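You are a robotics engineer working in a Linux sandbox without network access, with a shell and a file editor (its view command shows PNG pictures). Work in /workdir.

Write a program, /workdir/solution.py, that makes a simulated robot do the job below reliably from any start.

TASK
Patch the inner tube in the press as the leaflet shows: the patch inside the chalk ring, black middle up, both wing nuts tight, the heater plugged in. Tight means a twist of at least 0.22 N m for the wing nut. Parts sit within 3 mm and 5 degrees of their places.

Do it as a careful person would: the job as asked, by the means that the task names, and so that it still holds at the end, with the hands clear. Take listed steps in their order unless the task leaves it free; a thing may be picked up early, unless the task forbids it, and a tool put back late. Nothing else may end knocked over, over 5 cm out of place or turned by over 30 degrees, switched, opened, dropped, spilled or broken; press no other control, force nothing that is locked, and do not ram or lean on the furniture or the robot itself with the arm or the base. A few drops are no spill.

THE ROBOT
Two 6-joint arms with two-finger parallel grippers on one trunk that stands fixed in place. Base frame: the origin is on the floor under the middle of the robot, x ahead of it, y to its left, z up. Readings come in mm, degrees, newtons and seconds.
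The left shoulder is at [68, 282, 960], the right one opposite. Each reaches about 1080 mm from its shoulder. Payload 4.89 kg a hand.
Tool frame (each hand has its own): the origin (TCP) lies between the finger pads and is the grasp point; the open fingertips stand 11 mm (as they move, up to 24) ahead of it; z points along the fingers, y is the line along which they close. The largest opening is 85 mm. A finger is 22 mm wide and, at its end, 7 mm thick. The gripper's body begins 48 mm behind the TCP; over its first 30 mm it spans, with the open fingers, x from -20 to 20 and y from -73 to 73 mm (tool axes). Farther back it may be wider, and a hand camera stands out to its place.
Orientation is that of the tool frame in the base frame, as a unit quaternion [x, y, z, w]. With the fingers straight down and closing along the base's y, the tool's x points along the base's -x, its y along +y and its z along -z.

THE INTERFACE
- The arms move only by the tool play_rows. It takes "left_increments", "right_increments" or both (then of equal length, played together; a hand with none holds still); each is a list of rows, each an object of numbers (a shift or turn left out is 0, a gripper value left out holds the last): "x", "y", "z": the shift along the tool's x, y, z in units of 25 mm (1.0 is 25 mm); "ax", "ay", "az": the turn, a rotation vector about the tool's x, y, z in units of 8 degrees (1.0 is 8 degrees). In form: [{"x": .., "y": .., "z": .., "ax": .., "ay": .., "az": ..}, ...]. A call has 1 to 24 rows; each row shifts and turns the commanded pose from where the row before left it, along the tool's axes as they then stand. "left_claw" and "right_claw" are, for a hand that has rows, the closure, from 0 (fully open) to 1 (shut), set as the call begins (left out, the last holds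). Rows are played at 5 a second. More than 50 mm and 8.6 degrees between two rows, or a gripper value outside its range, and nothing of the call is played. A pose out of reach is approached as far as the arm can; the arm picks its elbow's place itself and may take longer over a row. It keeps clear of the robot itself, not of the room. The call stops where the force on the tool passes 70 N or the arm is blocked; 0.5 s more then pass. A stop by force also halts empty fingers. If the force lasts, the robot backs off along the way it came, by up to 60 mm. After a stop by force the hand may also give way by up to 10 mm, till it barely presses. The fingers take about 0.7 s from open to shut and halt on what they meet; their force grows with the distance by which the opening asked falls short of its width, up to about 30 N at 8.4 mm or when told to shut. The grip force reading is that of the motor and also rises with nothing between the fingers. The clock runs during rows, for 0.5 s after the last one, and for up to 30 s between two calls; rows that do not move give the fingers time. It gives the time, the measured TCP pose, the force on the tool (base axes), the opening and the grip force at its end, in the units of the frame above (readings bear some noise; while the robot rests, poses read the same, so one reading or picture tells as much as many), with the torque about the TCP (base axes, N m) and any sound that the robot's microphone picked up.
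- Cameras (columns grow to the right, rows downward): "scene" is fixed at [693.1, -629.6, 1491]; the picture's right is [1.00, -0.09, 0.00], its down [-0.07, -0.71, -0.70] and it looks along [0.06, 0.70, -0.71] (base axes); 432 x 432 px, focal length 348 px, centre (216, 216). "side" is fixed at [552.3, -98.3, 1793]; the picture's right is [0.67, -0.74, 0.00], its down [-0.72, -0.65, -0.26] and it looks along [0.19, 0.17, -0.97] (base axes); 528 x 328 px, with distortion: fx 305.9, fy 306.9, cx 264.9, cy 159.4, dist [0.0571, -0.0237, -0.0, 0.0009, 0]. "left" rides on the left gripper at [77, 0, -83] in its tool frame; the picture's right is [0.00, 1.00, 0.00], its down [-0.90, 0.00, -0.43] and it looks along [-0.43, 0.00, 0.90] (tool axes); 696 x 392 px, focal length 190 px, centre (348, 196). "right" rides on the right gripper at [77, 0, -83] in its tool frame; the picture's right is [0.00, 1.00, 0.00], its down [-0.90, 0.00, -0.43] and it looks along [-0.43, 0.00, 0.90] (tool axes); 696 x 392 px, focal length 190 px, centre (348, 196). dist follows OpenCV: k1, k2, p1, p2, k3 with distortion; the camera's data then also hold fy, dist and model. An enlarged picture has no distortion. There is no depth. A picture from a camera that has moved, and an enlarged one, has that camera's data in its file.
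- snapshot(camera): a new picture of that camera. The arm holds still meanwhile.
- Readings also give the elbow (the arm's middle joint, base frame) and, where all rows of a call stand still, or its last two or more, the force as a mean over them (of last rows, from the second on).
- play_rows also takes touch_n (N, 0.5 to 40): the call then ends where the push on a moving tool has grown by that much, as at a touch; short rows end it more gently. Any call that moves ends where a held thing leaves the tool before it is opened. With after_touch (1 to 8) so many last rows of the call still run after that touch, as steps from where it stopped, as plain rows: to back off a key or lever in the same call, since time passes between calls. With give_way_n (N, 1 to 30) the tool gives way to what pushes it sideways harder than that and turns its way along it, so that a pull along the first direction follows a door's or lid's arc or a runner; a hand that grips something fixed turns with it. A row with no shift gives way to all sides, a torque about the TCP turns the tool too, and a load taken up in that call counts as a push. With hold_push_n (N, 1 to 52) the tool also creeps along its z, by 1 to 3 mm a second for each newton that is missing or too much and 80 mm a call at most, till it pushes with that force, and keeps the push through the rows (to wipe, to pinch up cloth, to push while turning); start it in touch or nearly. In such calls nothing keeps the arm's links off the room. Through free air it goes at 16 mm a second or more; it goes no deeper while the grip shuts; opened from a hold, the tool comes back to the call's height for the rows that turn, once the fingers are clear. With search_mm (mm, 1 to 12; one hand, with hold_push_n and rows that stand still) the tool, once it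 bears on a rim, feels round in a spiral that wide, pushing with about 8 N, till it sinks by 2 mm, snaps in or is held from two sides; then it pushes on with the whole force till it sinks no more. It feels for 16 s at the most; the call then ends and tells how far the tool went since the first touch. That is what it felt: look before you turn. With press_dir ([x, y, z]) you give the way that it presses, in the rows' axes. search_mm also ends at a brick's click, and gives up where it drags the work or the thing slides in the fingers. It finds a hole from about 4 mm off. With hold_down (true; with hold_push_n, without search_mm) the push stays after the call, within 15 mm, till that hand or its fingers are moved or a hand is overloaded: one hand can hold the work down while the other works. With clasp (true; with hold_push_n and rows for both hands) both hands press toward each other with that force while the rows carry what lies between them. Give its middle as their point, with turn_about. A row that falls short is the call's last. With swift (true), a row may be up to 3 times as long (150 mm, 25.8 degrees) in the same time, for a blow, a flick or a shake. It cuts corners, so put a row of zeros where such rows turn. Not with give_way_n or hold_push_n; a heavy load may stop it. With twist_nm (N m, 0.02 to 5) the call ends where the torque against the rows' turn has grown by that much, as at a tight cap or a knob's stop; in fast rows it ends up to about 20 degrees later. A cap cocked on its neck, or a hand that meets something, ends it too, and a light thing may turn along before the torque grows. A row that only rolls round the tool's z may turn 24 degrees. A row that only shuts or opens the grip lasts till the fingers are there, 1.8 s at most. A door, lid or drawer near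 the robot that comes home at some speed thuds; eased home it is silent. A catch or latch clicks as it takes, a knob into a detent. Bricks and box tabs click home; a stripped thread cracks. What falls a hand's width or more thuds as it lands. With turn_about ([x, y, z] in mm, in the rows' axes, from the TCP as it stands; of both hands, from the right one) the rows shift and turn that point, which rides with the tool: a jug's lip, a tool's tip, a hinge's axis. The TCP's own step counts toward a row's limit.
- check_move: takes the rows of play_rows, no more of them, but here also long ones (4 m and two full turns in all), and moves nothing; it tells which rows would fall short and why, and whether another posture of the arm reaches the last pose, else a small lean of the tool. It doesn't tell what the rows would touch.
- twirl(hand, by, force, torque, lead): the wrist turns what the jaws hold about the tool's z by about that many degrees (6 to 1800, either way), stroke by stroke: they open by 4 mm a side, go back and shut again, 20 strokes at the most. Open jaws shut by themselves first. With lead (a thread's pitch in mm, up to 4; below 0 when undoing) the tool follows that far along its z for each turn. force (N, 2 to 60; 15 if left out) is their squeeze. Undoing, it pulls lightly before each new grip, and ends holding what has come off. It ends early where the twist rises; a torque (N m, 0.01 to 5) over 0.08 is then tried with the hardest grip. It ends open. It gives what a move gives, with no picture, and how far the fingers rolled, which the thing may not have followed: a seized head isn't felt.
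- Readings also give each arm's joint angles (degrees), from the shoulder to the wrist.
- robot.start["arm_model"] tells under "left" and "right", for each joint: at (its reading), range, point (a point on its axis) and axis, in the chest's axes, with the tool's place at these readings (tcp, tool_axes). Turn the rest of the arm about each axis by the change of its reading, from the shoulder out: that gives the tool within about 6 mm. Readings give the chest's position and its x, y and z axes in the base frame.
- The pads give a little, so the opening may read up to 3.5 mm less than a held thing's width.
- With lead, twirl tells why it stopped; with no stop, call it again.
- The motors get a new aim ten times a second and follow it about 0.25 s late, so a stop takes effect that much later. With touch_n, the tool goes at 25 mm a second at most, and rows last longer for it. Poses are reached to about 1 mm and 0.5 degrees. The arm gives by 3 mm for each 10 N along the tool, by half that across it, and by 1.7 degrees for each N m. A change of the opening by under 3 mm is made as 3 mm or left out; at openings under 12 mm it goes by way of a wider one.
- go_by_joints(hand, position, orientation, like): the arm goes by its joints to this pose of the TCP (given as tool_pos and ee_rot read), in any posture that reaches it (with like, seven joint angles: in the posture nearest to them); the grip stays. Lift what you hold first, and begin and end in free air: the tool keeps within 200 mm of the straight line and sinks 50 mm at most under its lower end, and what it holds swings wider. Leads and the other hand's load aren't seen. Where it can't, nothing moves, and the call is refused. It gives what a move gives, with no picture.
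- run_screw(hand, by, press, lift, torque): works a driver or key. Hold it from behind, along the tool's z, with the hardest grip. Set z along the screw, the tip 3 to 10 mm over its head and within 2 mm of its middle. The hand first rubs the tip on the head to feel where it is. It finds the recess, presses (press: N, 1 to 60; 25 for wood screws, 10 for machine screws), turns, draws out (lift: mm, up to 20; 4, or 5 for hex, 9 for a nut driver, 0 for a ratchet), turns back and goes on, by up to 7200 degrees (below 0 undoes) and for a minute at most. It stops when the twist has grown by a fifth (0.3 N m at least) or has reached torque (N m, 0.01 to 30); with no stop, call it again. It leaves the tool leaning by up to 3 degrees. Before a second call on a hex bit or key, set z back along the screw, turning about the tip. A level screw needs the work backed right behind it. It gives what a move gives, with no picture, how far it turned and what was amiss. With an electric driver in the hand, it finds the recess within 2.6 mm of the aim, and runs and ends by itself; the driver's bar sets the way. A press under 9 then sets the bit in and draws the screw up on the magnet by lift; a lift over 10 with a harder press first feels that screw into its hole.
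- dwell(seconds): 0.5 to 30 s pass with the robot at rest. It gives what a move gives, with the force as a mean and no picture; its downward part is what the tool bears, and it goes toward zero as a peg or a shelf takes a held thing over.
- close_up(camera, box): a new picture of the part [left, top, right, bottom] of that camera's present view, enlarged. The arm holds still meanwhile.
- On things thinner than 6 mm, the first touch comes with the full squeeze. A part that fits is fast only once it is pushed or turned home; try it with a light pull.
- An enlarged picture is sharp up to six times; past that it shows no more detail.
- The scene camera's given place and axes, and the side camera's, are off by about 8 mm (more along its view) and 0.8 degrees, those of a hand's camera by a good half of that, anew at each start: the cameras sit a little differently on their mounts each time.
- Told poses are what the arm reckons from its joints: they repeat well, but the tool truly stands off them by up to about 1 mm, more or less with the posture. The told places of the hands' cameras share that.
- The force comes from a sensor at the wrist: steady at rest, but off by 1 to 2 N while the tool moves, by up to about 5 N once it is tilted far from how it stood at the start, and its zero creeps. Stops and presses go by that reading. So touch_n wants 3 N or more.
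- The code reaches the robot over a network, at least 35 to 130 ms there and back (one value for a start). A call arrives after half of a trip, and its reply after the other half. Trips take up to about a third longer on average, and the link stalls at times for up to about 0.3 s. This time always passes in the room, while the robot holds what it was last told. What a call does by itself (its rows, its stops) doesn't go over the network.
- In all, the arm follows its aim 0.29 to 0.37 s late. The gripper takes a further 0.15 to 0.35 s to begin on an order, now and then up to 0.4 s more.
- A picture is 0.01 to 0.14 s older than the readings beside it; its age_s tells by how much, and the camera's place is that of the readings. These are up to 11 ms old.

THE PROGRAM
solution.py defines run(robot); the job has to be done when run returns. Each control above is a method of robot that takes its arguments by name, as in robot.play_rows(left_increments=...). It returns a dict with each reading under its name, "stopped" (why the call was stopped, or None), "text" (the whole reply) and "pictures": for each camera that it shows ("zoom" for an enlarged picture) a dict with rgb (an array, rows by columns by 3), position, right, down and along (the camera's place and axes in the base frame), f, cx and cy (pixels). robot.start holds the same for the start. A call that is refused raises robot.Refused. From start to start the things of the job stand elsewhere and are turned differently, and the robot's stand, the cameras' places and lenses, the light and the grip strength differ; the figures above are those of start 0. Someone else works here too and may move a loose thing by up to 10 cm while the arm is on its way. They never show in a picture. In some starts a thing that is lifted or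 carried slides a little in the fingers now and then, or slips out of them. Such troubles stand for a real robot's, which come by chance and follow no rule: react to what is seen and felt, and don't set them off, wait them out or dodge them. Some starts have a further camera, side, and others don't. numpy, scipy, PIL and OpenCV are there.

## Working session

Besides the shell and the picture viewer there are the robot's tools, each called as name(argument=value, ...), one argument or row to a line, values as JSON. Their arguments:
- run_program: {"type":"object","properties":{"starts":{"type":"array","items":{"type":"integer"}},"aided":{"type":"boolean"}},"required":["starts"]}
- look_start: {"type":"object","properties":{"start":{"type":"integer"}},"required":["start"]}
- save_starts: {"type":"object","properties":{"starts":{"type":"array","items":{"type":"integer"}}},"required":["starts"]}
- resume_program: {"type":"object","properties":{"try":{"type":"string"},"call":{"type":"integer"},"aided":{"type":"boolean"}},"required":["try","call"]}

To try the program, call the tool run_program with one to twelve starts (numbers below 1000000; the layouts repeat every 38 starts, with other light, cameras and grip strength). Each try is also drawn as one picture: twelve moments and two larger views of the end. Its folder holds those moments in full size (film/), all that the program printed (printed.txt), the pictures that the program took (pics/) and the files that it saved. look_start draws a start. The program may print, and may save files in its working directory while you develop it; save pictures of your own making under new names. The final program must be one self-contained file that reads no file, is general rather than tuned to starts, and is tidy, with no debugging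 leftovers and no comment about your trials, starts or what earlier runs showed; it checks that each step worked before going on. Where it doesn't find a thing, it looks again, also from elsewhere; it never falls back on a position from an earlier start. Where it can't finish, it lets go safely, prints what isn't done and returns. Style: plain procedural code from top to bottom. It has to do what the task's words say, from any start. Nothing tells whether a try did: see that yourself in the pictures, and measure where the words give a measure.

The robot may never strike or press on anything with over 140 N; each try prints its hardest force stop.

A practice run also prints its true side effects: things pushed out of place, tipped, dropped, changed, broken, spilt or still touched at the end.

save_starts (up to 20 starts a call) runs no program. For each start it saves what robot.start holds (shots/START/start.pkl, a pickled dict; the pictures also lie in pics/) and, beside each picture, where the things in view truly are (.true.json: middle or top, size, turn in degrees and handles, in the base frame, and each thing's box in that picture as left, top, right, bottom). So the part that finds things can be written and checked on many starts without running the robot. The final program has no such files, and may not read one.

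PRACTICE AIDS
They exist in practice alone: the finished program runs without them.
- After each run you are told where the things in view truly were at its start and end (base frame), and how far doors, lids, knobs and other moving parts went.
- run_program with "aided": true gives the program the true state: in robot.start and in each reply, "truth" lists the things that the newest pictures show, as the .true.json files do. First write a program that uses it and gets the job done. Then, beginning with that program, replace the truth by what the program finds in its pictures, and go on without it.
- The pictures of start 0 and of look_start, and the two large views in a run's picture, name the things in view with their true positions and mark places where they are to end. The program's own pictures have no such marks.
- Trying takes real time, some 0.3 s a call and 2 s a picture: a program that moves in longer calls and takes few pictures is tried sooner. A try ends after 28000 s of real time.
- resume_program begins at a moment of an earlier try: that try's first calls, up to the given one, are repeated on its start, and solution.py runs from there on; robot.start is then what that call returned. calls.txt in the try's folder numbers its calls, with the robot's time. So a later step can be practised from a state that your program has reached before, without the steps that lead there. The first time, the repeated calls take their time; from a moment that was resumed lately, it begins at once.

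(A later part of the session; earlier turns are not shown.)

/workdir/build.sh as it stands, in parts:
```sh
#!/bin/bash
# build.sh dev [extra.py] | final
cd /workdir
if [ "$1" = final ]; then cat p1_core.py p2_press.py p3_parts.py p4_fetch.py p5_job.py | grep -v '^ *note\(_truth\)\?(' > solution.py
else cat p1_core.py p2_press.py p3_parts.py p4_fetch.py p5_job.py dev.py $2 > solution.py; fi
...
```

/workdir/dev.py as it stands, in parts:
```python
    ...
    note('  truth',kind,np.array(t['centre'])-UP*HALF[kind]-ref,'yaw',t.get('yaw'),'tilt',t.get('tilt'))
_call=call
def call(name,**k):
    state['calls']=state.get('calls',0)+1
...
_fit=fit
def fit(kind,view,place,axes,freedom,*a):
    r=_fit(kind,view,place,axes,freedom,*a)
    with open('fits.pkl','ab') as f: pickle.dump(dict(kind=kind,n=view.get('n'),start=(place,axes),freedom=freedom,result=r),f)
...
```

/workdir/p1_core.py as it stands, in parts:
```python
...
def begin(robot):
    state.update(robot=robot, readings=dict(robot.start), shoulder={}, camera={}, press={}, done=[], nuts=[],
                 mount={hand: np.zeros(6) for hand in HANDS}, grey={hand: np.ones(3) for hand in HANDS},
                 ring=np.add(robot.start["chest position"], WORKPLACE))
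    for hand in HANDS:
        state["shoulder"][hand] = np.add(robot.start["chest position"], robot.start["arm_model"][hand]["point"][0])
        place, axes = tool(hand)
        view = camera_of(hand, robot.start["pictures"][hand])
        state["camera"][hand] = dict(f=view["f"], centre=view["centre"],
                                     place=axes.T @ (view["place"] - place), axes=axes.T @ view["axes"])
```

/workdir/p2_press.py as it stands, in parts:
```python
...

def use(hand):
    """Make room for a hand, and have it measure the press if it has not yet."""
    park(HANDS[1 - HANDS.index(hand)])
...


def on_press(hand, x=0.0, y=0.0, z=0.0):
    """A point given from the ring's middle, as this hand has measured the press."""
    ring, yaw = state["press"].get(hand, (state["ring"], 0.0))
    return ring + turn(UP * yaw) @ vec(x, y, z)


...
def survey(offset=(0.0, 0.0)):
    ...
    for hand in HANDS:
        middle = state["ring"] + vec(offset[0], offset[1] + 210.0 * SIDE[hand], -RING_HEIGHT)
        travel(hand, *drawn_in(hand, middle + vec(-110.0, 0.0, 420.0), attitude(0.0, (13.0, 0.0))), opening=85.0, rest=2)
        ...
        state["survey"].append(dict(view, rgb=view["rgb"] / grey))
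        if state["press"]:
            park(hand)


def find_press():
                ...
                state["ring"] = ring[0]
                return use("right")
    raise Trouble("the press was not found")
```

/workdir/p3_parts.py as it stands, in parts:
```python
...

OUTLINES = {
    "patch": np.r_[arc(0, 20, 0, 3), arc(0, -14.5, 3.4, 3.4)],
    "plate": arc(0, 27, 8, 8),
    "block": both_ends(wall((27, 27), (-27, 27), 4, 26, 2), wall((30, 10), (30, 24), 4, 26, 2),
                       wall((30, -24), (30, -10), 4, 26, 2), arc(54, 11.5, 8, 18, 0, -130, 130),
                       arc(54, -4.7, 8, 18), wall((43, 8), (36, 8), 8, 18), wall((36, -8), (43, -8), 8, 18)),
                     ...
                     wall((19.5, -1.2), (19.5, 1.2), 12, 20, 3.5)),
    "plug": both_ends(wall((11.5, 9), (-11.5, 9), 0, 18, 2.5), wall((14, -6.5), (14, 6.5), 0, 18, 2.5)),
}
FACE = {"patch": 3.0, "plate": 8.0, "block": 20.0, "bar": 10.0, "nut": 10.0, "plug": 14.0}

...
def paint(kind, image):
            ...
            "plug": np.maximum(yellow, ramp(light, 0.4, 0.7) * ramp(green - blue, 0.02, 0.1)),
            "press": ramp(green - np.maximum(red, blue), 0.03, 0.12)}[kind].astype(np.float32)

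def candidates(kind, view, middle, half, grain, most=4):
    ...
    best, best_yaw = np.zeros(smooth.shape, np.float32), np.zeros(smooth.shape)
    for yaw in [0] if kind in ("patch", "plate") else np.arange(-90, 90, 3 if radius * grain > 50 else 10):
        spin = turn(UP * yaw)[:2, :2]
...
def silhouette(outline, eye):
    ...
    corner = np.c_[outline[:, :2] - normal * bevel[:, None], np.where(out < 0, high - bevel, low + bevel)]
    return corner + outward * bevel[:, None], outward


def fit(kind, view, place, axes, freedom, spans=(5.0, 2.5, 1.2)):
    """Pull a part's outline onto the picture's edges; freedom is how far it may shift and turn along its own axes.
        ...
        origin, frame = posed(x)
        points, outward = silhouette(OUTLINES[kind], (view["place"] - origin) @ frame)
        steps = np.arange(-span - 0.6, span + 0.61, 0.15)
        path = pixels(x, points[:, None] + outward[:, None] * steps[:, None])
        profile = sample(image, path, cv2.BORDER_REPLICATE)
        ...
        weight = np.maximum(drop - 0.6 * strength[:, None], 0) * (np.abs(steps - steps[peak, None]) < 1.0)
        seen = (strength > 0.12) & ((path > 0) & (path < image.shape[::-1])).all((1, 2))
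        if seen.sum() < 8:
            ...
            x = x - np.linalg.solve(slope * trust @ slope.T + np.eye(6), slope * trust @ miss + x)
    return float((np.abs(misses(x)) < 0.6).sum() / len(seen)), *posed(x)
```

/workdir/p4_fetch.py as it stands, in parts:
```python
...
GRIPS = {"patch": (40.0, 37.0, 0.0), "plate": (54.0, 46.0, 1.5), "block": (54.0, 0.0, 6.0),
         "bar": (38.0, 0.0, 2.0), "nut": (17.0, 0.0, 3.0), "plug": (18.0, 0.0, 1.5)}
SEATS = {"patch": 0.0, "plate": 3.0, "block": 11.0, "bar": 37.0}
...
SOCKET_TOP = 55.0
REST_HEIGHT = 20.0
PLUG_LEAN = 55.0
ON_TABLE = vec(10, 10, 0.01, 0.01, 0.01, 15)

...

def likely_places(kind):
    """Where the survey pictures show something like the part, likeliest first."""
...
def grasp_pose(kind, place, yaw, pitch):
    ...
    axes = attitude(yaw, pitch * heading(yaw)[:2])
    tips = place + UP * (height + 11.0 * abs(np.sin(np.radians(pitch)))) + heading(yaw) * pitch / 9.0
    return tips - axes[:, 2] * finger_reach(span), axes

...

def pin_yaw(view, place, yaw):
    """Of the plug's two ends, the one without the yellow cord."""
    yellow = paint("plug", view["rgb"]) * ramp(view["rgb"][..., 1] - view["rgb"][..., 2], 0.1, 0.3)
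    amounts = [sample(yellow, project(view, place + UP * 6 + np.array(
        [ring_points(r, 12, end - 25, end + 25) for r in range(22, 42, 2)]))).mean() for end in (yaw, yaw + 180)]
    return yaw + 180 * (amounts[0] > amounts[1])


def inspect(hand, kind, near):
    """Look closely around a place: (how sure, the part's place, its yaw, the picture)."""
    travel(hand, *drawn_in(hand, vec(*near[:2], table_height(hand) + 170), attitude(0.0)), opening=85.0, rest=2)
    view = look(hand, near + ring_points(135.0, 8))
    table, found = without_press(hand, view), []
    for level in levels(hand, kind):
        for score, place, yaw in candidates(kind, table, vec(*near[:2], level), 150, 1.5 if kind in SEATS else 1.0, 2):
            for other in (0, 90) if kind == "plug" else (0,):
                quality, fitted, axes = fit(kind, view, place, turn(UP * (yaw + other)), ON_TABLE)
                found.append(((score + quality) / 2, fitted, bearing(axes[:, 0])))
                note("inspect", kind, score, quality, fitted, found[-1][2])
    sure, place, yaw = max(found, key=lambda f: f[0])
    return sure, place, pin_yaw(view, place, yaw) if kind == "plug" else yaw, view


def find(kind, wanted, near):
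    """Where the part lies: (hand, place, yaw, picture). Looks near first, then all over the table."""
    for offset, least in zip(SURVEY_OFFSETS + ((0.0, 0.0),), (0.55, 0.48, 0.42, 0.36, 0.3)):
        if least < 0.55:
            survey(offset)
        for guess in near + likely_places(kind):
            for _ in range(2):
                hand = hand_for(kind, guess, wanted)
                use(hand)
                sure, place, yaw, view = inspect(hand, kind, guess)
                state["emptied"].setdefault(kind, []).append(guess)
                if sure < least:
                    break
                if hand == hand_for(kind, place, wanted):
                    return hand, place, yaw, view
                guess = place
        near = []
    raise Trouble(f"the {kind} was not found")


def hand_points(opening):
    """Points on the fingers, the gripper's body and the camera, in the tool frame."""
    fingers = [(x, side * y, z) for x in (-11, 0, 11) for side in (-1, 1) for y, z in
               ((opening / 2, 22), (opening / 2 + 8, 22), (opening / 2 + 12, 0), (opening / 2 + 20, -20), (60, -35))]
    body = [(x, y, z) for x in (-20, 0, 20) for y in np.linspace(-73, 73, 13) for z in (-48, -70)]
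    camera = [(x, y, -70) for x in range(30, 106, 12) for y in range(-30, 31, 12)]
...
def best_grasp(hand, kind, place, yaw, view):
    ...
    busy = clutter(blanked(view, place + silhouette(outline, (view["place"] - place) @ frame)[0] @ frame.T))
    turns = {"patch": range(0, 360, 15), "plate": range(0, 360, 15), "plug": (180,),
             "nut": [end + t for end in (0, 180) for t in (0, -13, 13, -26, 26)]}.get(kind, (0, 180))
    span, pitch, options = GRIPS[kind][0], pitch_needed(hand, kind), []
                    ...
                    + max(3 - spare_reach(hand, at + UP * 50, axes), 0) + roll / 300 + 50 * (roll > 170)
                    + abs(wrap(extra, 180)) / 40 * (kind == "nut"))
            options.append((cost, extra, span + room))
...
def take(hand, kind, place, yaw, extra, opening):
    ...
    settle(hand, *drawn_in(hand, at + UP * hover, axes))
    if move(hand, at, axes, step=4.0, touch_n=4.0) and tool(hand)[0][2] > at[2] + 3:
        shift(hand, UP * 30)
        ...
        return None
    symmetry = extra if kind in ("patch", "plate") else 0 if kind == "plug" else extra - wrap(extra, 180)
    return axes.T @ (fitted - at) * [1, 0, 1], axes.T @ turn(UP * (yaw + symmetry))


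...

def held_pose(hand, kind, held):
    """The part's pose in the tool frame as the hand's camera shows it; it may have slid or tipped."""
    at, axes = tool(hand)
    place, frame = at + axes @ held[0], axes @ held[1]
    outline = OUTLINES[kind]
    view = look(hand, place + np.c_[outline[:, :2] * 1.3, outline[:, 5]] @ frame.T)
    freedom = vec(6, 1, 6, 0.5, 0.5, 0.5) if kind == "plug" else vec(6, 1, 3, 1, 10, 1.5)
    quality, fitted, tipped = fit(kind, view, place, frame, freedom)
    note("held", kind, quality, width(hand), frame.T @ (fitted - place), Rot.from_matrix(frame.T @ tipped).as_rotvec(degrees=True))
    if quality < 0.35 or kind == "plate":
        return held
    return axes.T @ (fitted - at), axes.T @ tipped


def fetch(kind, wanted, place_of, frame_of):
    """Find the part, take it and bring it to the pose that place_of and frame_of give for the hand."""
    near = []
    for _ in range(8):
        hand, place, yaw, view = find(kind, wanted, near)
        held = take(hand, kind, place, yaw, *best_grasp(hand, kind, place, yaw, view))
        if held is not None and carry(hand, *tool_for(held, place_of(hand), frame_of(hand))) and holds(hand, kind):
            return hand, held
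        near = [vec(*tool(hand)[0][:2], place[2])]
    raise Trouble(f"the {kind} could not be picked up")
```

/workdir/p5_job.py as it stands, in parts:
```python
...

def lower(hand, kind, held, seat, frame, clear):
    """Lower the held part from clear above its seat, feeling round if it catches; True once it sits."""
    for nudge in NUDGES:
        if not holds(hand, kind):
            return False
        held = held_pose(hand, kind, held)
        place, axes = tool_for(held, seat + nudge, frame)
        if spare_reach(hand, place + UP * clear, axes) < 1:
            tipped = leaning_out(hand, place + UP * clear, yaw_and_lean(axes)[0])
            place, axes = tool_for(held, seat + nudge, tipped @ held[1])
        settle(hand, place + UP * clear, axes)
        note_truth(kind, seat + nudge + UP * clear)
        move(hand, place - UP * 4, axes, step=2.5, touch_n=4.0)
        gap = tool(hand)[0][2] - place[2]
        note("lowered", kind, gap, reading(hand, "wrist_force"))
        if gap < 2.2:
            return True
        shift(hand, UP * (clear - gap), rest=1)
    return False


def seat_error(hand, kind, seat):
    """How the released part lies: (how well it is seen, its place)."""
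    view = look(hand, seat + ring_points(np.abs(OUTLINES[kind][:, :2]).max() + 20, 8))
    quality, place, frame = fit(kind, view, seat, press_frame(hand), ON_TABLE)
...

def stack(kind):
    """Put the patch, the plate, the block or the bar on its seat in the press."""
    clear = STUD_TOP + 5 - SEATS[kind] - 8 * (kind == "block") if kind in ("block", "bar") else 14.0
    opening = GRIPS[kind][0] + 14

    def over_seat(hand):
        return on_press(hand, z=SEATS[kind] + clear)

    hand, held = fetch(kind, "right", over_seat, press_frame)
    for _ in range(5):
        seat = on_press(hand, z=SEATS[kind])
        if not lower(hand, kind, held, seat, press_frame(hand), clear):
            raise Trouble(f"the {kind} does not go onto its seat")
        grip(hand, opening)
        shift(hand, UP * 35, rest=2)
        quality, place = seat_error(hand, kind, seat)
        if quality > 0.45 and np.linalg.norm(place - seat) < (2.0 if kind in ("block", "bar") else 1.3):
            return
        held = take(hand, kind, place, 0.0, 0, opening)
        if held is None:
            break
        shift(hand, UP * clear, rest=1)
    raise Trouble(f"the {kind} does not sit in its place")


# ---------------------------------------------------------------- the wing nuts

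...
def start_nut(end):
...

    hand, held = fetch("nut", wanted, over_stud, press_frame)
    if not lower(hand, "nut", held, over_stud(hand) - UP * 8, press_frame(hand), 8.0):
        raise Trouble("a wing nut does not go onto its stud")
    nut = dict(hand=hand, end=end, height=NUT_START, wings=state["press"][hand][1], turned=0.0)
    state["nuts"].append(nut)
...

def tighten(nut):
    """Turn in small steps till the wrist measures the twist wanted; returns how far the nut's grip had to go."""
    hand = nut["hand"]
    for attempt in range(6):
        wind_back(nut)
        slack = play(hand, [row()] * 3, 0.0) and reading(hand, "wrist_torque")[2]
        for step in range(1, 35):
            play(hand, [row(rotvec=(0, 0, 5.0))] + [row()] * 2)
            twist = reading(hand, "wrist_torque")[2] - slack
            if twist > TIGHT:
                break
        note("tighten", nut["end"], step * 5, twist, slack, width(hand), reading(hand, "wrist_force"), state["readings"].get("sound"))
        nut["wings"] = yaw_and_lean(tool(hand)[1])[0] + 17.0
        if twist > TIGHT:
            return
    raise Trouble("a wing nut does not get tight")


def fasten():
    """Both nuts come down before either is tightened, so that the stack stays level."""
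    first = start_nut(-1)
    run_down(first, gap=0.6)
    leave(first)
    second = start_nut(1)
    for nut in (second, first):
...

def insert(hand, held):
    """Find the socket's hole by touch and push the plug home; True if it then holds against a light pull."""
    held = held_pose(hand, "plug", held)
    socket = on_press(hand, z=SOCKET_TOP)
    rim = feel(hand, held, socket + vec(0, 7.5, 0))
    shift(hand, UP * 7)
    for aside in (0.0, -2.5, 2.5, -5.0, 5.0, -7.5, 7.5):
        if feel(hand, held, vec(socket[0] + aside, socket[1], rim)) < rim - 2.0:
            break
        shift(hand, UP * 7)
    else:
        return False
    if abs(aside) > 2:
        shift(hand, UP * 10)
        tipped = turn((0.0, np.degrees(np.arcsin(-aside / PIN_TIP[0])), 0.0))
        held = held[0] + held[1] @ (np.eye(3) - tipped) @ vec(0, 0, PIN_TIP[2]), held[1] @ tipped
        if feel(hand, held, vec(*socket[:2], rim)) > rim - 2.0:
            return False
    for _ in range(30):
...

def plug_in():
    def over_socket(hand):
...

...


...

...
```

```bash
cd /workdir && cut -c1-170 runs/024_start28/log.txt | tail -20; python3 rv.py 023_28 38 90 127 150 173 228 023_0 $(grep -h " held " runs/023_start0/log.txt | head -6 | sed 's/.*#\([0-9]*\).*/\1/')
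```

```text
516 #515 inspect plug 0.78 1.00 [833.4 -61.8 740.0] -93.61
516 #515 inspect plug 0.78 0.37 [827.9 -66.4 740.0] -4.44
516 #515 inspect plug 0.38 0.24 [737.4 -37.1 740.0] 89.48
516 #515 inspect plug 0.38 0.28 [739.1 -42.1 740.0] 179.82
522 #517 hover plug 0.87 [832.7 -61.9 740.0] [-0.70 -0.07 -0.00] -0.46
528 #520 gripped plug 17.90 [31.8] [0.04 -0.45 -0.33] [-1.00 1.40 -0.10]
529 #522 taken [831.8 -75.9 764.0] rel [-3.8 0.19 20.8] tilt 90 expected 90.00 [-0.60 1.30 0.20] [-0.04 -0.09 -0.03]
531 #525 up [831.5 -76.0 783.6] rel [-3.4 0.54 20.7] tilt 90 expected 89.99 [-0.20 1.30 -1.50] [0.12 -0.05 -0.01]
534 #528 up [831.8 -76.2 819.0] rel [-3.6 0.17 21.1] tilt 90 expected 90.00 [-0.60 1.10 -1.60] [0.16 -0.08 -0.06]
536 #531 up [831.7 -75.3 894.1] rel [-3.6 0.32 21.2] tilt 90 expected 89.99 [-0.20 1.10 -2.00] [0.20 -0.06 -0.02]
539 #534 go [800.7 -53.3 896.7] rel [-3.0 0.03 21.0] tilt 77 expected 77.15 [-0.50 1.30 -1.20] [0.02 -0.08 -0.04]
542 #537 go [769.7 -31.0 898.9] rel [-4.2 0.26 20.9] tilt 61 expected 60.82 [-0.20 0.70 -1.30] [0.06 -0.06 -0.03]
545 #540 go [738.3 -9.5 901.1] rel [-2.08 0.13 21.4] tilt 60 expected 42.10 [-0.10 0.50 -1.40] [0.04 -0.06 -0.03]
548 #543 go [707.3 12.9 902.4] rel [-1.78 0.01 21.1] tilt 39 expected 21.44 [0.10 0.00 -1.40] [0.05 -0.04 0.00]
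550 #546 go [675.7 34.9 905.0] rel [-2.53 0.26 21.3] tilt 24 expected 0.32 [0.50 -0.50 -1.80] [0.07 -0.02 0.03]
553 #549 go [675.6 34.7 886.3] rel [-2.48 -0.54 21.6] tilt 25 expected 0.28 [0.10 0.10 -1.00] [-0.01 0.00 -0.01]
557 #552 wait [675.6 34.7 886.4] rel [-2.42 -0.54 21.7] tilt 25 expected 0.28 [-0.10 -0.10 -1.00] [0.01 -0.03 0.01]
560 #555 wait [675.6 34.7 886.4] rel [-2.42 -0.54 21.7] tilt 25 expected 0.28 [0.10 0.10 -0.70] [-0.01 0.02 -0.01]
564 #558 wait [675.6 34.7 886.4] rel [-2.42 -0.54 21.7] tilt 25 expected 0.28 [-0.10 0.30 -0.90] [-0.03 -0.01 -0.03]
```

View /workdir/m1.png

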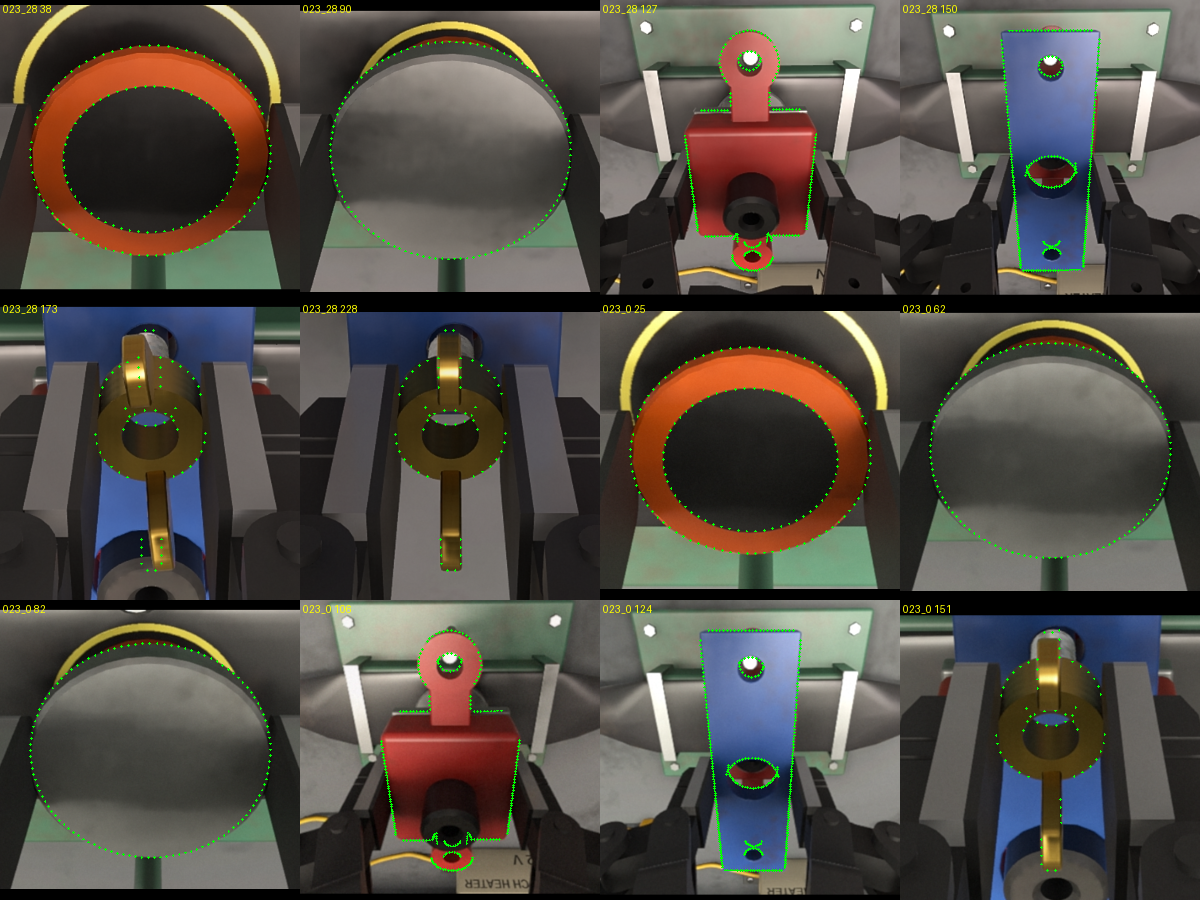

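```bash
cd /workdir && python3 - <<'EOF'
def sub(f,*pairs):
    s=open(f).read()
    for a,b in pairs:
        assert s.count(a)==1,(f,a,s.count(a))
        s=s.replace(a,b)
    open(f,'w').write(s)
open('ed.py','w').write('''def sub(f,*pairs):
    s=open(f).read()
    for a,b in pairs:
        assert s.count(a)==1,(f,a,s.count(a))
        s=s.replace(a,b)
    open(f,'w').write(s)
def redef(f,name,new):
    import re
    s=open(f).read()
    m=re.search(r'^def %s\\(.*?(?=^\\n\\n\\S|\\Z)'%name,s,re.S|re.M)
    assert m,name
    new=new.strip('\\n')
    s=s[:m.start()]+new+'\\n'+s[m.end():] if new else s[:m.start()]+s[m.end()+2:]
    open(f,'w').write(s)
''')
from ed import *
redef('p2_press.py','use','''
def other(hand):
    return HANDS[1 - HANDS.index(hand)]
''')
sub('p2_press.py',('''                return use("right")
''','''                for hand in HANDS:
                    park(other(hand))
                    calibrate(hand)
                return
'''),('''    ring, yaw = state["press"].get(hand, (state["ring"], 0.0))
''','''    ring, yaw = state["press"][hand]
'''),('''        middle = state["ring"] + vec(offset[0]''','''        if state["press"]:
            park(other(hand))
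        middle = state["ring"] + vec(offset[0]'''),('''        if state["press"]:
            park(hand)
''',''))
sub('p3_parts.py',('outward * bevel[:, None], outward','outward * (bevel[:, None] - 0.25), outward'),
('''OUTLINES = {''','''def mirrored(*corners):
    """Outline rows of a flat shape 8 mm over the table, from the corners of one half of it."""
    half = np.concatenate([wall(a, b, 7, 10) for a, b in zip(corners, corners[1:])])
    return np.r_[half, half * [1, -1, 1, -1, 1, 1, 1]]


OUTLINES = {'''),
('''    "plate": arc(0, 27, 8, 8),
''','''    "plate": arc(0, 27, 8, 8),
    "held plate": arc(0, 27, 0, 8),
'''),
('''    "plug": both''','''    "fallen nut": mirrored((0, 0), (0, 7.5), (9, 11), (10.5, 15.5), (7.5, 19.3), (3.5, 18.3), (-6, 8.5), (-10, 8.5), (-10, 0)),
    "plug": both'''),
('"nut": 10.0, "plug": 14.0}','"nut": 10.0, "fallen nut": 9.0, "plug": 14.0}'),
('0.12)}[kind].astype','0.12)}[kind.split()[-1]].astype'),
('''    for yaw in [0] if kind in ("patch", "plate") else np.arange(-90, 90, 3 if radius * grain > 50 else 10):''',
'''    for yaw in range(0, SYMMETRY.get(kind, 180), 3 if radius * grain > 50 else 10):'''),
('FACE = {','SYMMETRY = {"patch": 1, "plate": 1, "fallen nut": 360}\nFACE = {'),
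('spans=(5.0, 2.5, 1.2)):','spans=(5.0, 2.5, 1.2), hidden=None):'),
('''        points, outward = silhouette(OUTLINES[kind], (view["place"] - origin) @ frame)
''','''        points, outward = silhouette(OUTLINES[kind], (view["place"] - origin) @ frame)
        in_sight = np.ones(len(points), bool) if hidden is None else ~hidden(origin + points @ frame.T)
'''),
('seen = (strength > 0.12) &','seen = in_sight & (strength > 0.12) &'),
('.sum() / len(seen))','.sum() / in_sight.sum())'))

f='p4_fetch.py'
sub(f,('"nut": (17.0, 0.0, 3.0), ','"nut": (17.0, 0.0, 3.0), "fallen nut": (38.0, 0.0, 1.5),\n         '))
redef(f,'levels','''
def sightings(kind, hand, view, middle, half, grain, most):
    """The part in any of the ways it may lie within the table's bounds, as (score, shape, place, yaw)."""
    ways = {"patch": (("patch", REST_HEIGHT), ("patch", 0.0)), "nut": (("nut", 0.0), ("fallen nut", 0.0))}
    table, found = without_press(hand, view), []
    for shape, level in ways.get(kind, ((kind, 0.0),)):
        low, high = (np.clip(middle[:2] + s * half, *(state["ring"][:2] + TABLE)) for s in (-1, 1))
        found += [(score, shape, place, yaw) for score, place, yaw in candidates(
            shape, table, vec(*(low + high) / 2, table_height(hand) + level), np.maximum((high - low) / 2, 20), grain, most)]
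    return found
''')
sub(f,('REST_HEIGHT = 20.0\n','REST_HEIGHT = 20.0\nTABLE = np.array([[-216.0, -398.0], [240.0, 470.0]])\n'))
redef(f,'likely_places','''
def likely_places(kind, wanted):
    """Where the survey pictures show something like the part; likely ones in reach of the wanted hand come first."""
    def rank(sighting):
        return -sighting[0] - 0.15 * (spare_reach(wanted, sighting[2] + UP * 70, FINGERS_DOWN) > 12)

    found, places = [], []
    for hand, view in zip(HANDS, state["survey"]):
        found += sightings(kind, hand, view, state["ring"], 500, 2.5 if kind in ("block", "bar") else 1.5, 4)
    for score, shape, place, _ in sorted(found, key=rank):
        if all(np.linalg.norm((place - old)[:2]) > 25 for old in places + state["emptied"].get(kind, [])):
            places.append(place)
            note("likely", shape, score, place)
    return places[:3]
''')
redef(f,'pin_yaw','''
def pin_yaw(view, place, yaw):
    """Of the plug's two ends, the one without the yellow cord."""
    yellow = paint("plug", view["rgb"]) * ramp(view["rgb"][..., 1] - view["rgb"][..., 2], 0.1, 0.3)
    amounts = [sample(yellow, project(view, place + UP * 6 + np.array(
        [ring_points(r, 12, end - 25, end + 25) for r in range(28, 48, 2)]))).mean() for end in (yaw, yaw + 180)]
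    return yaw + 180 * (amounts[0] > amounts[1])
''')
redef(f,'inspect','''
def inspect(hand, kind, near):
    """Look closely around a place: (how sure, the shape that the part shows, its place, its yaw, the picture)."""
    park(other(hand))
    travel(hand, *drawn_in(hand, vec(*near[:2], table_height(hand) + 170), attitude(0.0)), opening=85.0, rest=2)
    view, found = look(hand, near + ring_points(135.0, 8)), []
    for score, shape, place, yaw in sightings(kind, hand, view, near, 160, 1.5 if kind in SEATS else 1.0, 2):
        for across in (0, 90) if kind == "plug" else (0,):
            quality, fitted, axes = fit(shape, view, place, turn(UP * (yaw + across)), ON_TABLE)
            found.append(((score + quality) / 2, shape, fitted, bearing(axes[:, 0])))
    note("inspect", hand, sorted(found, key=lambda f: -f[0])[:2])
    sure, shape, place, yaw = max(found, key=lambda f: f[0] - np.linalg.norm((f[2] - near)[:2]) / 1000)
    return sure, shape, place, pin_yaw(view, place, yaw) if kind == "plug" else yaw, view
''')
redef(f,'find','''
def find(kind, wanted, near):
    """Where the part lies: (hand, shape, place, yaw, picture). Looks near first, then all over the table."""
    for offset, least in zip((None,) + SURVEY_OFFSETS, (0.55, 0.5, 0.45, 0.4, 0.33)):
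        if offset is not None:
            survey(offset)
        for guess in near + likely_places(kind, wanted):
            for _ in range(2):
                hand = hand_for(kind, guess, wanted)
                sure, shape, place, yaw, view = inspect(hand, kind, guess)
                state["emptied"].setdefault(kind, []).append(place if sure > least else guess)
                if sure < least:
                    break
                if hand == hand_for(kind, place, wanted) and np.linalg.norm((place - guess)[:2]) < 120:
                    return hand, shape, place, yaw, view
                guess = place
        near = []
    raise Trouble(f"the {kind} was not found")
''')
sub(f,('"plug": (180,),\n','"plug": (180,), "fallen nut": (170, 180, 190),\n'),
('''                    + abs(wrap(extra, 180)) / 40 * (kind == "nut"))''','''                    + abs(wrap(extra, 180)) / 40 * ("nut" in kind)
                    + sum(4 for old, old_yaw in state["missed"]
                          if np.linalg.norm(old - place) < 8 and abs(wrap(old_yaw - yaw - extra, 180)) < 10))'''),
('''    tips = place + UP * (height + 11.0 * abs(np.sin(np.radians(pitch)))) + heading(yaw) * pitch / 9.0
''','''    along = -7.0 if kind == "fallen nut" else pitch / 9.0
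    tips = place + UP * (height + 11.0 * abs(np.sin(np.radians(pitch)))) + heading(yaw) * along
'''),
('''    if move(hand, at, axes, step=4.0, touch_n=4.0) and''','''    state["missed"].append((fitted, yaw + extra))
    if move(hand, at, axes, step=4.0, touch_n=4.0) and'''),
('''    symmetry = extra if kind in ("patch", "plate") else 0 if kind == "plug" else extra - wrap(extra, 180)
    return axes.T @ (fitted - at) * [1, 0, 1], axes.T @ turn(UP * (yaw + symmetry))
''','''    state["missed"].pop()
    alike = extra - wrap(extra, 360 if kind == "plug" else SYMMETRY.get(kind, 180)) if kind in SEATS or kind == "nut" else 0
    state["taken from"] = fitted, turn(UP * (yaw + alike))
    return axes.T @ (fitted - at) * [1, 0, 1], axes.T @ state["taken from"][1]
'''))
sub(f,('wrap(extra, 360 if kind == "plug" else SYMMETRY.get(kind, 180))','wrap(extra, SYMMETRY.get(kind, 180))'))
redef(f,'held_pose','''
def held_pose(hand, kind, held):
    """The part's pose in the tool frame as the hand's camera shows it; it may have slid or tipped."""
    at, axes = tool(hand)
    place, frame = at + axes @ held[0], axes @ held[1]
    shape = "held plate" if kind == "plate" else kind
    view = look(hand, place + np.c_[OUTLINES[shape][:, :2] * 1.4, OUTLINES[shape][:, 5]] @ frame.T)
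    pads, best = at + axes[:, 2] * (finger_reach(width(hand)) - 3), (0.3, place, frame)
    for pitch in (0, -12, 12, -25, 25):
        tipped = turn(axes[:, 1] * pitch)
        found = fit(shape, view, pads + tipped @ (place - pads), tipped @ frame,
                    vec(6, 1, 1.5, 1, 10, 10 if kind == "nut" else 1.5))
        best = found if found[0] > best[0] + 0.05 else best
    note("held", kind, best[0], width(hand), frame.T @ (best[1] - place), Rot.from_matrix(frame.T @ best[2]).as_rotvec(degrees=True))
    return axes.T @ (best[1] - at), axes.T @ best[2]


def free_spot(hand, wanted):
    """A bare place on the table before the press that both these hands reach, with room on this hand's side."""
    def cost(spot):
        room = spot + np.array([[(x, SIDE[hand] * y, 0) for x in range(-55, 56, 5)] for y in range(-50, 150, 5)])
        return (sum(sample(clutter(view), project(view, room)).mean() for view in state["survey"])
                + sum(max(30 - spare_reach(h, spot + UP * 70, FINGERS_DOWN), 0) for h in (hand, wanted))
                + np.linalg.norm(spot - state["ring"]) / 20000)

    return min((on_press(hand, -155, y, -RING_HEIGHT) for y in range(-300, 301, 20)), key=cost)


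def set_down(hand, place, axes):
    """Bring the tool over a pose on the table, lower it till it touches, and let go."""
    if not travel(hand, *drawn_in(hand, place + UP * 45, axes), step=25.0):
        move(hand, place - UP * 8, axes, step=4.0, touch_n=4.0)
    grip(hand, width(hand) + 16)
    shift(hand, UP * 45)


def stand_up(hand, held):
    """Swing a nut that was taken lying on its side most of the way upright, and let it settle on a free spot."""
    spot, toward = free_spot(hand, hand), -90.0 * SIDE[hand]
    axes = attitude(toward + 180, 62.0 * heading(toward)[:2])
    set_down(hand, spot + UP * 13 - axes @ held[0], axes)
    return spot
''')
redef(f,'fetch','''
def fetch(kind, wanted, place_of, frame_of, near):
    """Find the part, take it and bring it to the pose that place_of and frame_of give for the hand."""
    for _ in range(10):
        hand, shape, place, yaw, view = find(kind, wanted, near)
        held = take(hand, shape, place, yaw, *best_grasp(hand, shape, place, yaw, view))
        if held is None:
            near = [place]
        elif shape == "fallen nut":
            near = [stand_up(hand, held)]
        elif hand != wanted and kind == "nut" or pitch_needed(hand, kind) > 15:
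            near = [free_spot(hand, other(hand))]
            set_down(hand, *tool_for(held, near[0], state["taken from"][1]))
        elif carry(hand, *tool_for(held, place_of(hand), frame_of(hand))) and holds(hand, kind):
            return hand, held
        else:
            near = [vec(*tool(hand)[0][:2], place[2])]
    raise Trouble(f"the {kind} could not be picked up")
''')
sub('p1_core.py',('nuts=[],','nuts=[], missed=[],'))

f='p5_job.py'
redef(f,'lower','''
def lower(hand, kind, held, seat, frame, clear):
    """Lower the held part from clear above its seat, feeling round if it catches; else put it back on the table."""
    for nudge in NUDGES:
        held = held_pose(hand, kind, held)
        place, axes = tool_for(held, seat + nudge, frame)
        level = axes
        if spare_reach(hand, place + UP * clear, axes) < 1:
            place, axes = tool_for(held, seat + nudge, leaning_out(hand, place + UP * clear, yaw_and_lean(axes)[0]) @ held[1])
        if not holds(hand, kind) or axes[:, 2] @ level[:, 2] < np.cos(np.radians(5)) or axes[2, 2] > -0.85:
            break
        settle(hand, place + UP * clear, axes)
        note_truth(kind, seat + nudge + UP * clear)
        move(hand, place - UP * 4, axes, step=2.5, touch_n=4.0)
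        gap = tool(hand)[0][2] - place[2]
        corner = place[2] + axes[2, 2] * finger_reach(width(hand)) - 11 * abs(axes[2, 0])
        note("lowered", kind, tool(hand)[0] - place, seat[2] - corner, reading(hand, "wrist_force"))
        if holds(hand, kind) and gap < (1.6 if kind == "nut" else 2.5) + max(seat[2] - corner, 0):
            return True
        shift(hand, UP * (clear - gap), rest=1)
    if holds(hand, kind):
        set_down(hand, *tool_for(held, *state["taken from"]))
    return False
''')
redef(f,'seat_error','')
redef(f,'stack','''
def stack(kind):
    """Put the patch, the plate, the block or the bar on its seat in the press, and set it right if it lies off."""
    on_studs = kind in ("block", "bar")
    clear = STUD_TOP + 5 - SEATS[kind] - 8 * (kind == "block") if on_studs else 16.0
    opening, near = GRIPS[kind][0] + 14, []
    for _ in range(5):
        hand, held = fetch(kind, "right", lambda h: on_press(h, z=SEATS[kind] + clear), press_frame, near)
        seat, origin = on_press(hand, z=SEATS[kind]), state["taken from"]
        for attempt in range(5):
            if held is None or not lower(hand, kind, held, seat, press_frame(hand), clear):
                break
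            grip(hand, opening)
            shift(hand, UP * 35, rest=2)
            view = look(hand, seat + ring_points(np.abs(OUTLINES[kind][:, :2]).max() + 20, 8))
            quality, place, _ = fit(kind, view, seat, press_frame(hand), ON_TABLE)
            note("placed", kind, quality, place - seat)
            note_truth(kind, seat)
            if quality > 0.45 and np.linalg.norm(place - seat) < (2.5 if on_studs else 1.3 + 0.25 * attempt):
                return
            held = take(hand, kind, place, state["press"][hand][1], 0, opening)
            state["taken from"] = origin
            shift(hand, UP * clear, rest=1)
        near = [vec(*tool(hand)[0][:2], table_height(hand))]
    raise Trouble(f"the {kind} does not sit in its place")
''')
sub(f,('        use(hand)\n','        park(other(hand))\n'),
('''    hand, held = fetch("nut", wanted, over_stud, press_frame)
    if not lower(hand, "nut", held, over_stud(hand) - UP * 8, press_frame(hand), 8.0):
        raise Trouble("a wing nut does not go onto its stud")
''','''    near = []
    for _ in range(5):
        hand, held = fetch("nut", wanted, over_stud, press_frame, near)
        if lower(hand, "nut", held, over_stud(hand) - UP * 8, press_frame(hand), 8.0):
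            break
        near = [vec(*tool(hand)[0][:2], table_height(hand))]
    else:
        raise Trouble("a wing nut does not go onto its stud")
'''),
('''    first = start_nut(-1)''','''    first = start_nut(1)'''),('second = start_nut(1)','second = start_nut(-1)'))
redef(f,'tighten','''
def tighten(nut):
    """Turn the nut in small steps till the wrist measures the twist wanted."""
    hand = nut["hand"]
    for _ in range(6):
        wind_back(nut)
        play(hand, [row()] * 4, 0.0)
        slack, twist, turned = reading(hand, "wrist_torque")[2], 0.0, 0.0
        while twist < TIGHT and turned < 165:
            step = 2.0 if twist > 0.2 or turned < 6 else 4.0
            play(hand, [row(rotvec=(0, 0, step))] + [row()] * 2)
            twist, turned = reading(hand, "wrist_torque")[2] - slack, turned + step
            state.setdefault("trace", []).append(round(twist * 100)); note()
        note("tighten", nut["end"], turned, slack, width(hand), reading(hand, "wrist_force"), state.pop("trace"))
        nut["wings"] = yaw_and_lean(tool(hand)[1])[0] + 17.0
        if twist >= TIGHT and holds(hand, "nut"):
            return
    raise Trouble("a wing nut does not get tight")
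''')
sub(f,('''            state.setdefault("trace", []).append(round(twist * 100)); note()
''','''            note_trace(round(twist * 100))
'''))
redef(f,'feel','''
def watch_from_side(hand, point):
    """Put the hand's camera level with a point over the press, looking across the studs' line."""
    axes = attitude(0.0, (0.0, -35.0 * SIDE[hand]))
    eye = point + vec(-10.0, 190.0 * SIDE[hand], 20.0)
    travel(hand, *drawn_in(hand, eye - axes @ state["camera"][hand]["place"], axes), opening=0.0, rest=2)


def plug_from_side(hand, place, frame):
    """The plug's pose as the other hand's camera shows it beside the finger; it may have tipped a long way."""
    def behind_finger(points):
        local = (points + offset - at) @ axes
        return (np.abs(local[:, 0]) < 13.0) & (local[:, 2] < 26.5) & (width(hand) < 25)

    (at, axes), offset = tool(hand), on_press(hand) - on_press(other(hand))
    middle = place + frame[:, 2] * 9 - offset
    view = look(other(hand), middle + np.array([[x, 0, z] for x in (-25, 25) for z in (-35, 25)]))
    quarter = turn((90.0 * SIDE[hand] * np.sign(frame[1, 1]), 0.0, 0.0))
    found = []
    for pitch in (0, -15, 15, -30, 30):
        side = frame @ turn((0, pitch, 0)) @ quarter
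        found.append(fit("plug", view, middle - side[:, 2] * 9, side, vec(6, 6, 0.3, 0.3, 0.3, 12), hidden=behind_finger))
    quality, origin, side = max(found, key=lambda f: f[0])
    fitted = side @ quarter.T
    note("side", [f[0] for f in found], origin + side[:, 2] * 9 - middle, Rot.from_matrix(frame.T @ fitted).as_rotvec(degrees=True))
    return quality, origin + side[:, 2] * 9 + offset - fitted[:, 2] * 9, fitted


def aim_pin(hand, held, point):
    """Hold the pin upright 4 mm over a point; returns the plug's pose in the tool frame."""
    for _ in range(3):
        at, axes = tool(hand)
        quality, place, frame = plug_from_side(hand, at + axes @ held[0], axes @ held[1])
        if quality > 0.5:
            slid = axes.T @ (place - at) - held[0]
            held = held[0] + slid * [1, 0, 1], axes.T @ frame
        at, axes = tool_for(held, point + UP * 4 - PIN_DOWN @ PIN_TIP, PIN_DOWN)
        swing = Rot.from_matrix(axes.T @ tool(hand)[1]).magnitude()
        settle(hand, at + UP * 6 * (swing > 0.06), axes)
        if swing < 0.06:
            break
    note_truth("plug", point + UP * 4)
    return held


def push_home(hand, held, rim, free):
    """Push the pin down, yielding sideways; True if it sinks all the way in."""
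    for _ in range(40):
        force, depth = reading(hand, "wrist_force") - free, rim - pin_tip(hand, held)[2]
        note("push", depth, force, reading(hand, "wrist_torque"))
        if force[2] > (9 if depth < 2.0 else 30 if depth > PIN_DEPTH - 1.5 else 52):
            break
        shift(hand, vec(*np.clip(force[:2] / 8, -0.7, 0.7), -1.2), rest=2)
    shift(hand, UP * force[2] / 3.0, step=3.0, rest=2)
    note("relaxed", rim - pin_tip(hand, held)[2], reading(hand, "wrist_force") - free)
    return depth > 2.0
''')
redef(f,'insert','''
def insert(hand, held):
    """Find the socket's top and then its hole by touch, and push the plug in; True if it went in."""
    socket, rim = on_press(hand, z=SOCKET_TOP), None
    for aside in [(0, 7.5), (0, 0), (-2.5, 0), (2.5, 0), (0, -2), (0, 2), (-5, 0), (5, 0)]:
        held = aim_pin(hand, held, socket + vec(*aside, 0))
        if not holds(hand, "plug"):
            return False
        play(hand, [row()] * 3)
        free = reading(hand, "wrist_force")
        shift(hand, UP * -9, step=1.0, rest=2, touch_n=3.0)
        note("touched", aside, pin_tip(hand, held) - socket)
        if rim is None:
            rim = float(np.clip(pin_tip(hand, held)[2], socket[2] - 2, socket[2] + 2))
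        elif push_home(hand, held, rim, free):
            return True
        shift(hand, UP * 6, rest=1)
    return False
''')
redef(f,'plug_in','''
def plug_in():
    def over_socket(hand):
        return on_press(hand, z=SOCKET_TOP + 12) - PIN_DOWN @ PIN_TIP

    for _ in range(4):
        hand, held = fetch("plug", "right", over_socket, lambda h: PIN_DOWN, [])
        watch_from_side(other(hand), on_press(hand, z=SOCKET_TOP + 25))
        if insert(hand, held):
            grip(hand, 45.0)
            shift(hand, tool(hand)[1][:, 2] * -70)
            home = on_press(hand, z=SOCKET_TOP - PIN_DEPTH) - PIN_DOWN @ PIN_TIP
            quality, place, _ = plug_from_side(hand, home, PIN_DOWN)
            note_truth("plug", on_press(hand, z=SOCKET_TOP - PIN_DEPTH))
            if quality > 0.4 and np.linalg.norm(place - home) < 3:
                return
        elif holds(hand, "plug"):
            set_down(hand, *tool_for(held, *state["taken from"]))
        survey()
    raise Trouble("the plug does not go home")
''')
sub('dev.py',('_call=call\n','def note_trace(v): state.setdefault("trace",[]).append(v)\n_call=call\n'),('def fit(kind,view,place,axes,freedom,*a):\n    r=_fit(kind,view,place,axes,freedom,*a)','def fit(kind,view,place,axes,freedom,*a,**k):\n    r=_fit(kind,view,place,axes,freedom,*a,**k)'))
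sub('build.sh',(r"note\(_truth\)\?(",r"note[_a-z]*("))
EOF
./build.sh dev; python3 - <<'EOF'
from rv import *
R=Run('023_9'); ims=[]
for n in [133]+[m['n'] for m in R.meta if 198<m['n']<300]:
    v=R.view(n); px=project(v,vec(557,-197,748))
    if 50<px[0]<640 and 40<px[1]<350 and len(ims)<4:
        c=candidates('fallen nut',v,vec(560,-190,740),100,1.0,2); r=fit('fallen nut',v,c[0][1],turn(UP*c[0][2]),ON_TABLE)
        print(c[0][0],c[1][0],r[0],r[1],bearing(r[2][:,0])); ims.append(R.overlay(n,'fallen nut',r[1:]))
for n in (90,107): 
    R=Run('023_28'); f=[f for f in R.fits if f['n']==n][0]; r=fit('held plate',R.view(n),*f['start'],vec(6,1,1.5,1,10,1.5)); print(r[0],r[1]-f['start'][0],Rot.from_matrix(f['start'][1].T@r[2]).as_rotvec(degrees=True)); ims.append(R.overlay(n,'held plate',r[1:]))
montage(ims,'m1.png',6,0.66)
EOF
```

```text
1229 solution.py
0.6593288779258728 0.5137519240379333 0.45714285714285713 [ 557.22 -197.89  740.  ] 91.06472963941425
0.713711142539978 0.35621997714042664 0.5857142857142857 [ 555.95 -196.8   740.  ] 89.50501225488108
0.7596001029014587 0.4129226505756378 0.6285714285714286 [ 555.96 -196.74  740.  ] 90.0246894432449
0.7516235113143921 0.38886559009552 0.6428571428571429 [ 556.98 -196.61  740.  ] 91.41062401981017
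0.584070796460177 [ 0.65 -0.25 -1.72] [ 0.47  0.04 -0.04]
0.5309734513274337 [ 1.34 -0.18 -1.55] [ 0.27  0.6  -0.02]
```

View /workdir/m1.png

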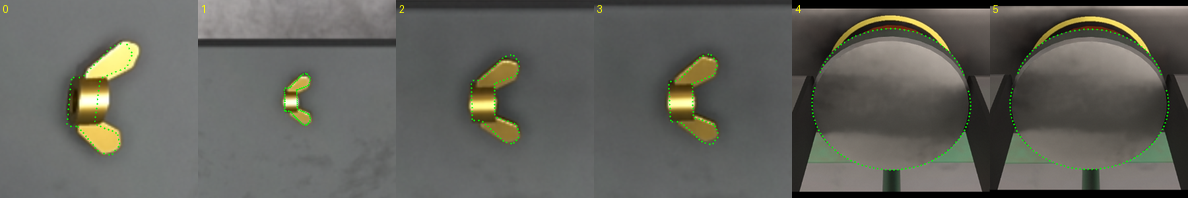

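```bash
cd /workdir && python3 - <<'EOF'
from ed import *
redef('p3_parts.py','mirrored','''
def both_sides(*pieces):
    half = np.concatenate(pieces)
    return np.r_[half, half * [1, -1, 1, -1, 1, 1, 1]]
''')
sub('p3_parts.py',('''mirrored((0, 0), (0, 7.5), (9, 11), (10.5, 15.5), (7.5, 19.3), (3.5, 18.3), (-6, 8.5), (-10, 8.5), (-10, 0)),''',
'''both_sides(wall((0, 0), (0, 7), 2, 15), wall((-10, 8), (-10, 0), 2, 15),
                             *[wall(a, b, 7, 10) for a, b in zip(WING, WING[1:])]),'''),
('OUTLINES = {','WING = [(0, 7.5), (9, 11), (10.5, 15.5), (7.5, 19.3), (3.5, 18.3), (-6, 8.5), (-10, 8.5)]\nOUTLINES = {'))
EOF
./build.sh dev; cat > lg.sh <<'EOF'
#!/bin/bash
# lg.sh run_start [from-pattern] [exclude]
f=$(ls -d runs/${1%_*}_start${1#*_})/log.txt
sed -n "/${2:-.}/,\$p" $f | grep -v " stroke \| likely \| stopped touch${3:+\|$3}" | cut -c1-${W:-150}
EOF
chmod +x lg.sh
```

```text
1230 solution.py
```

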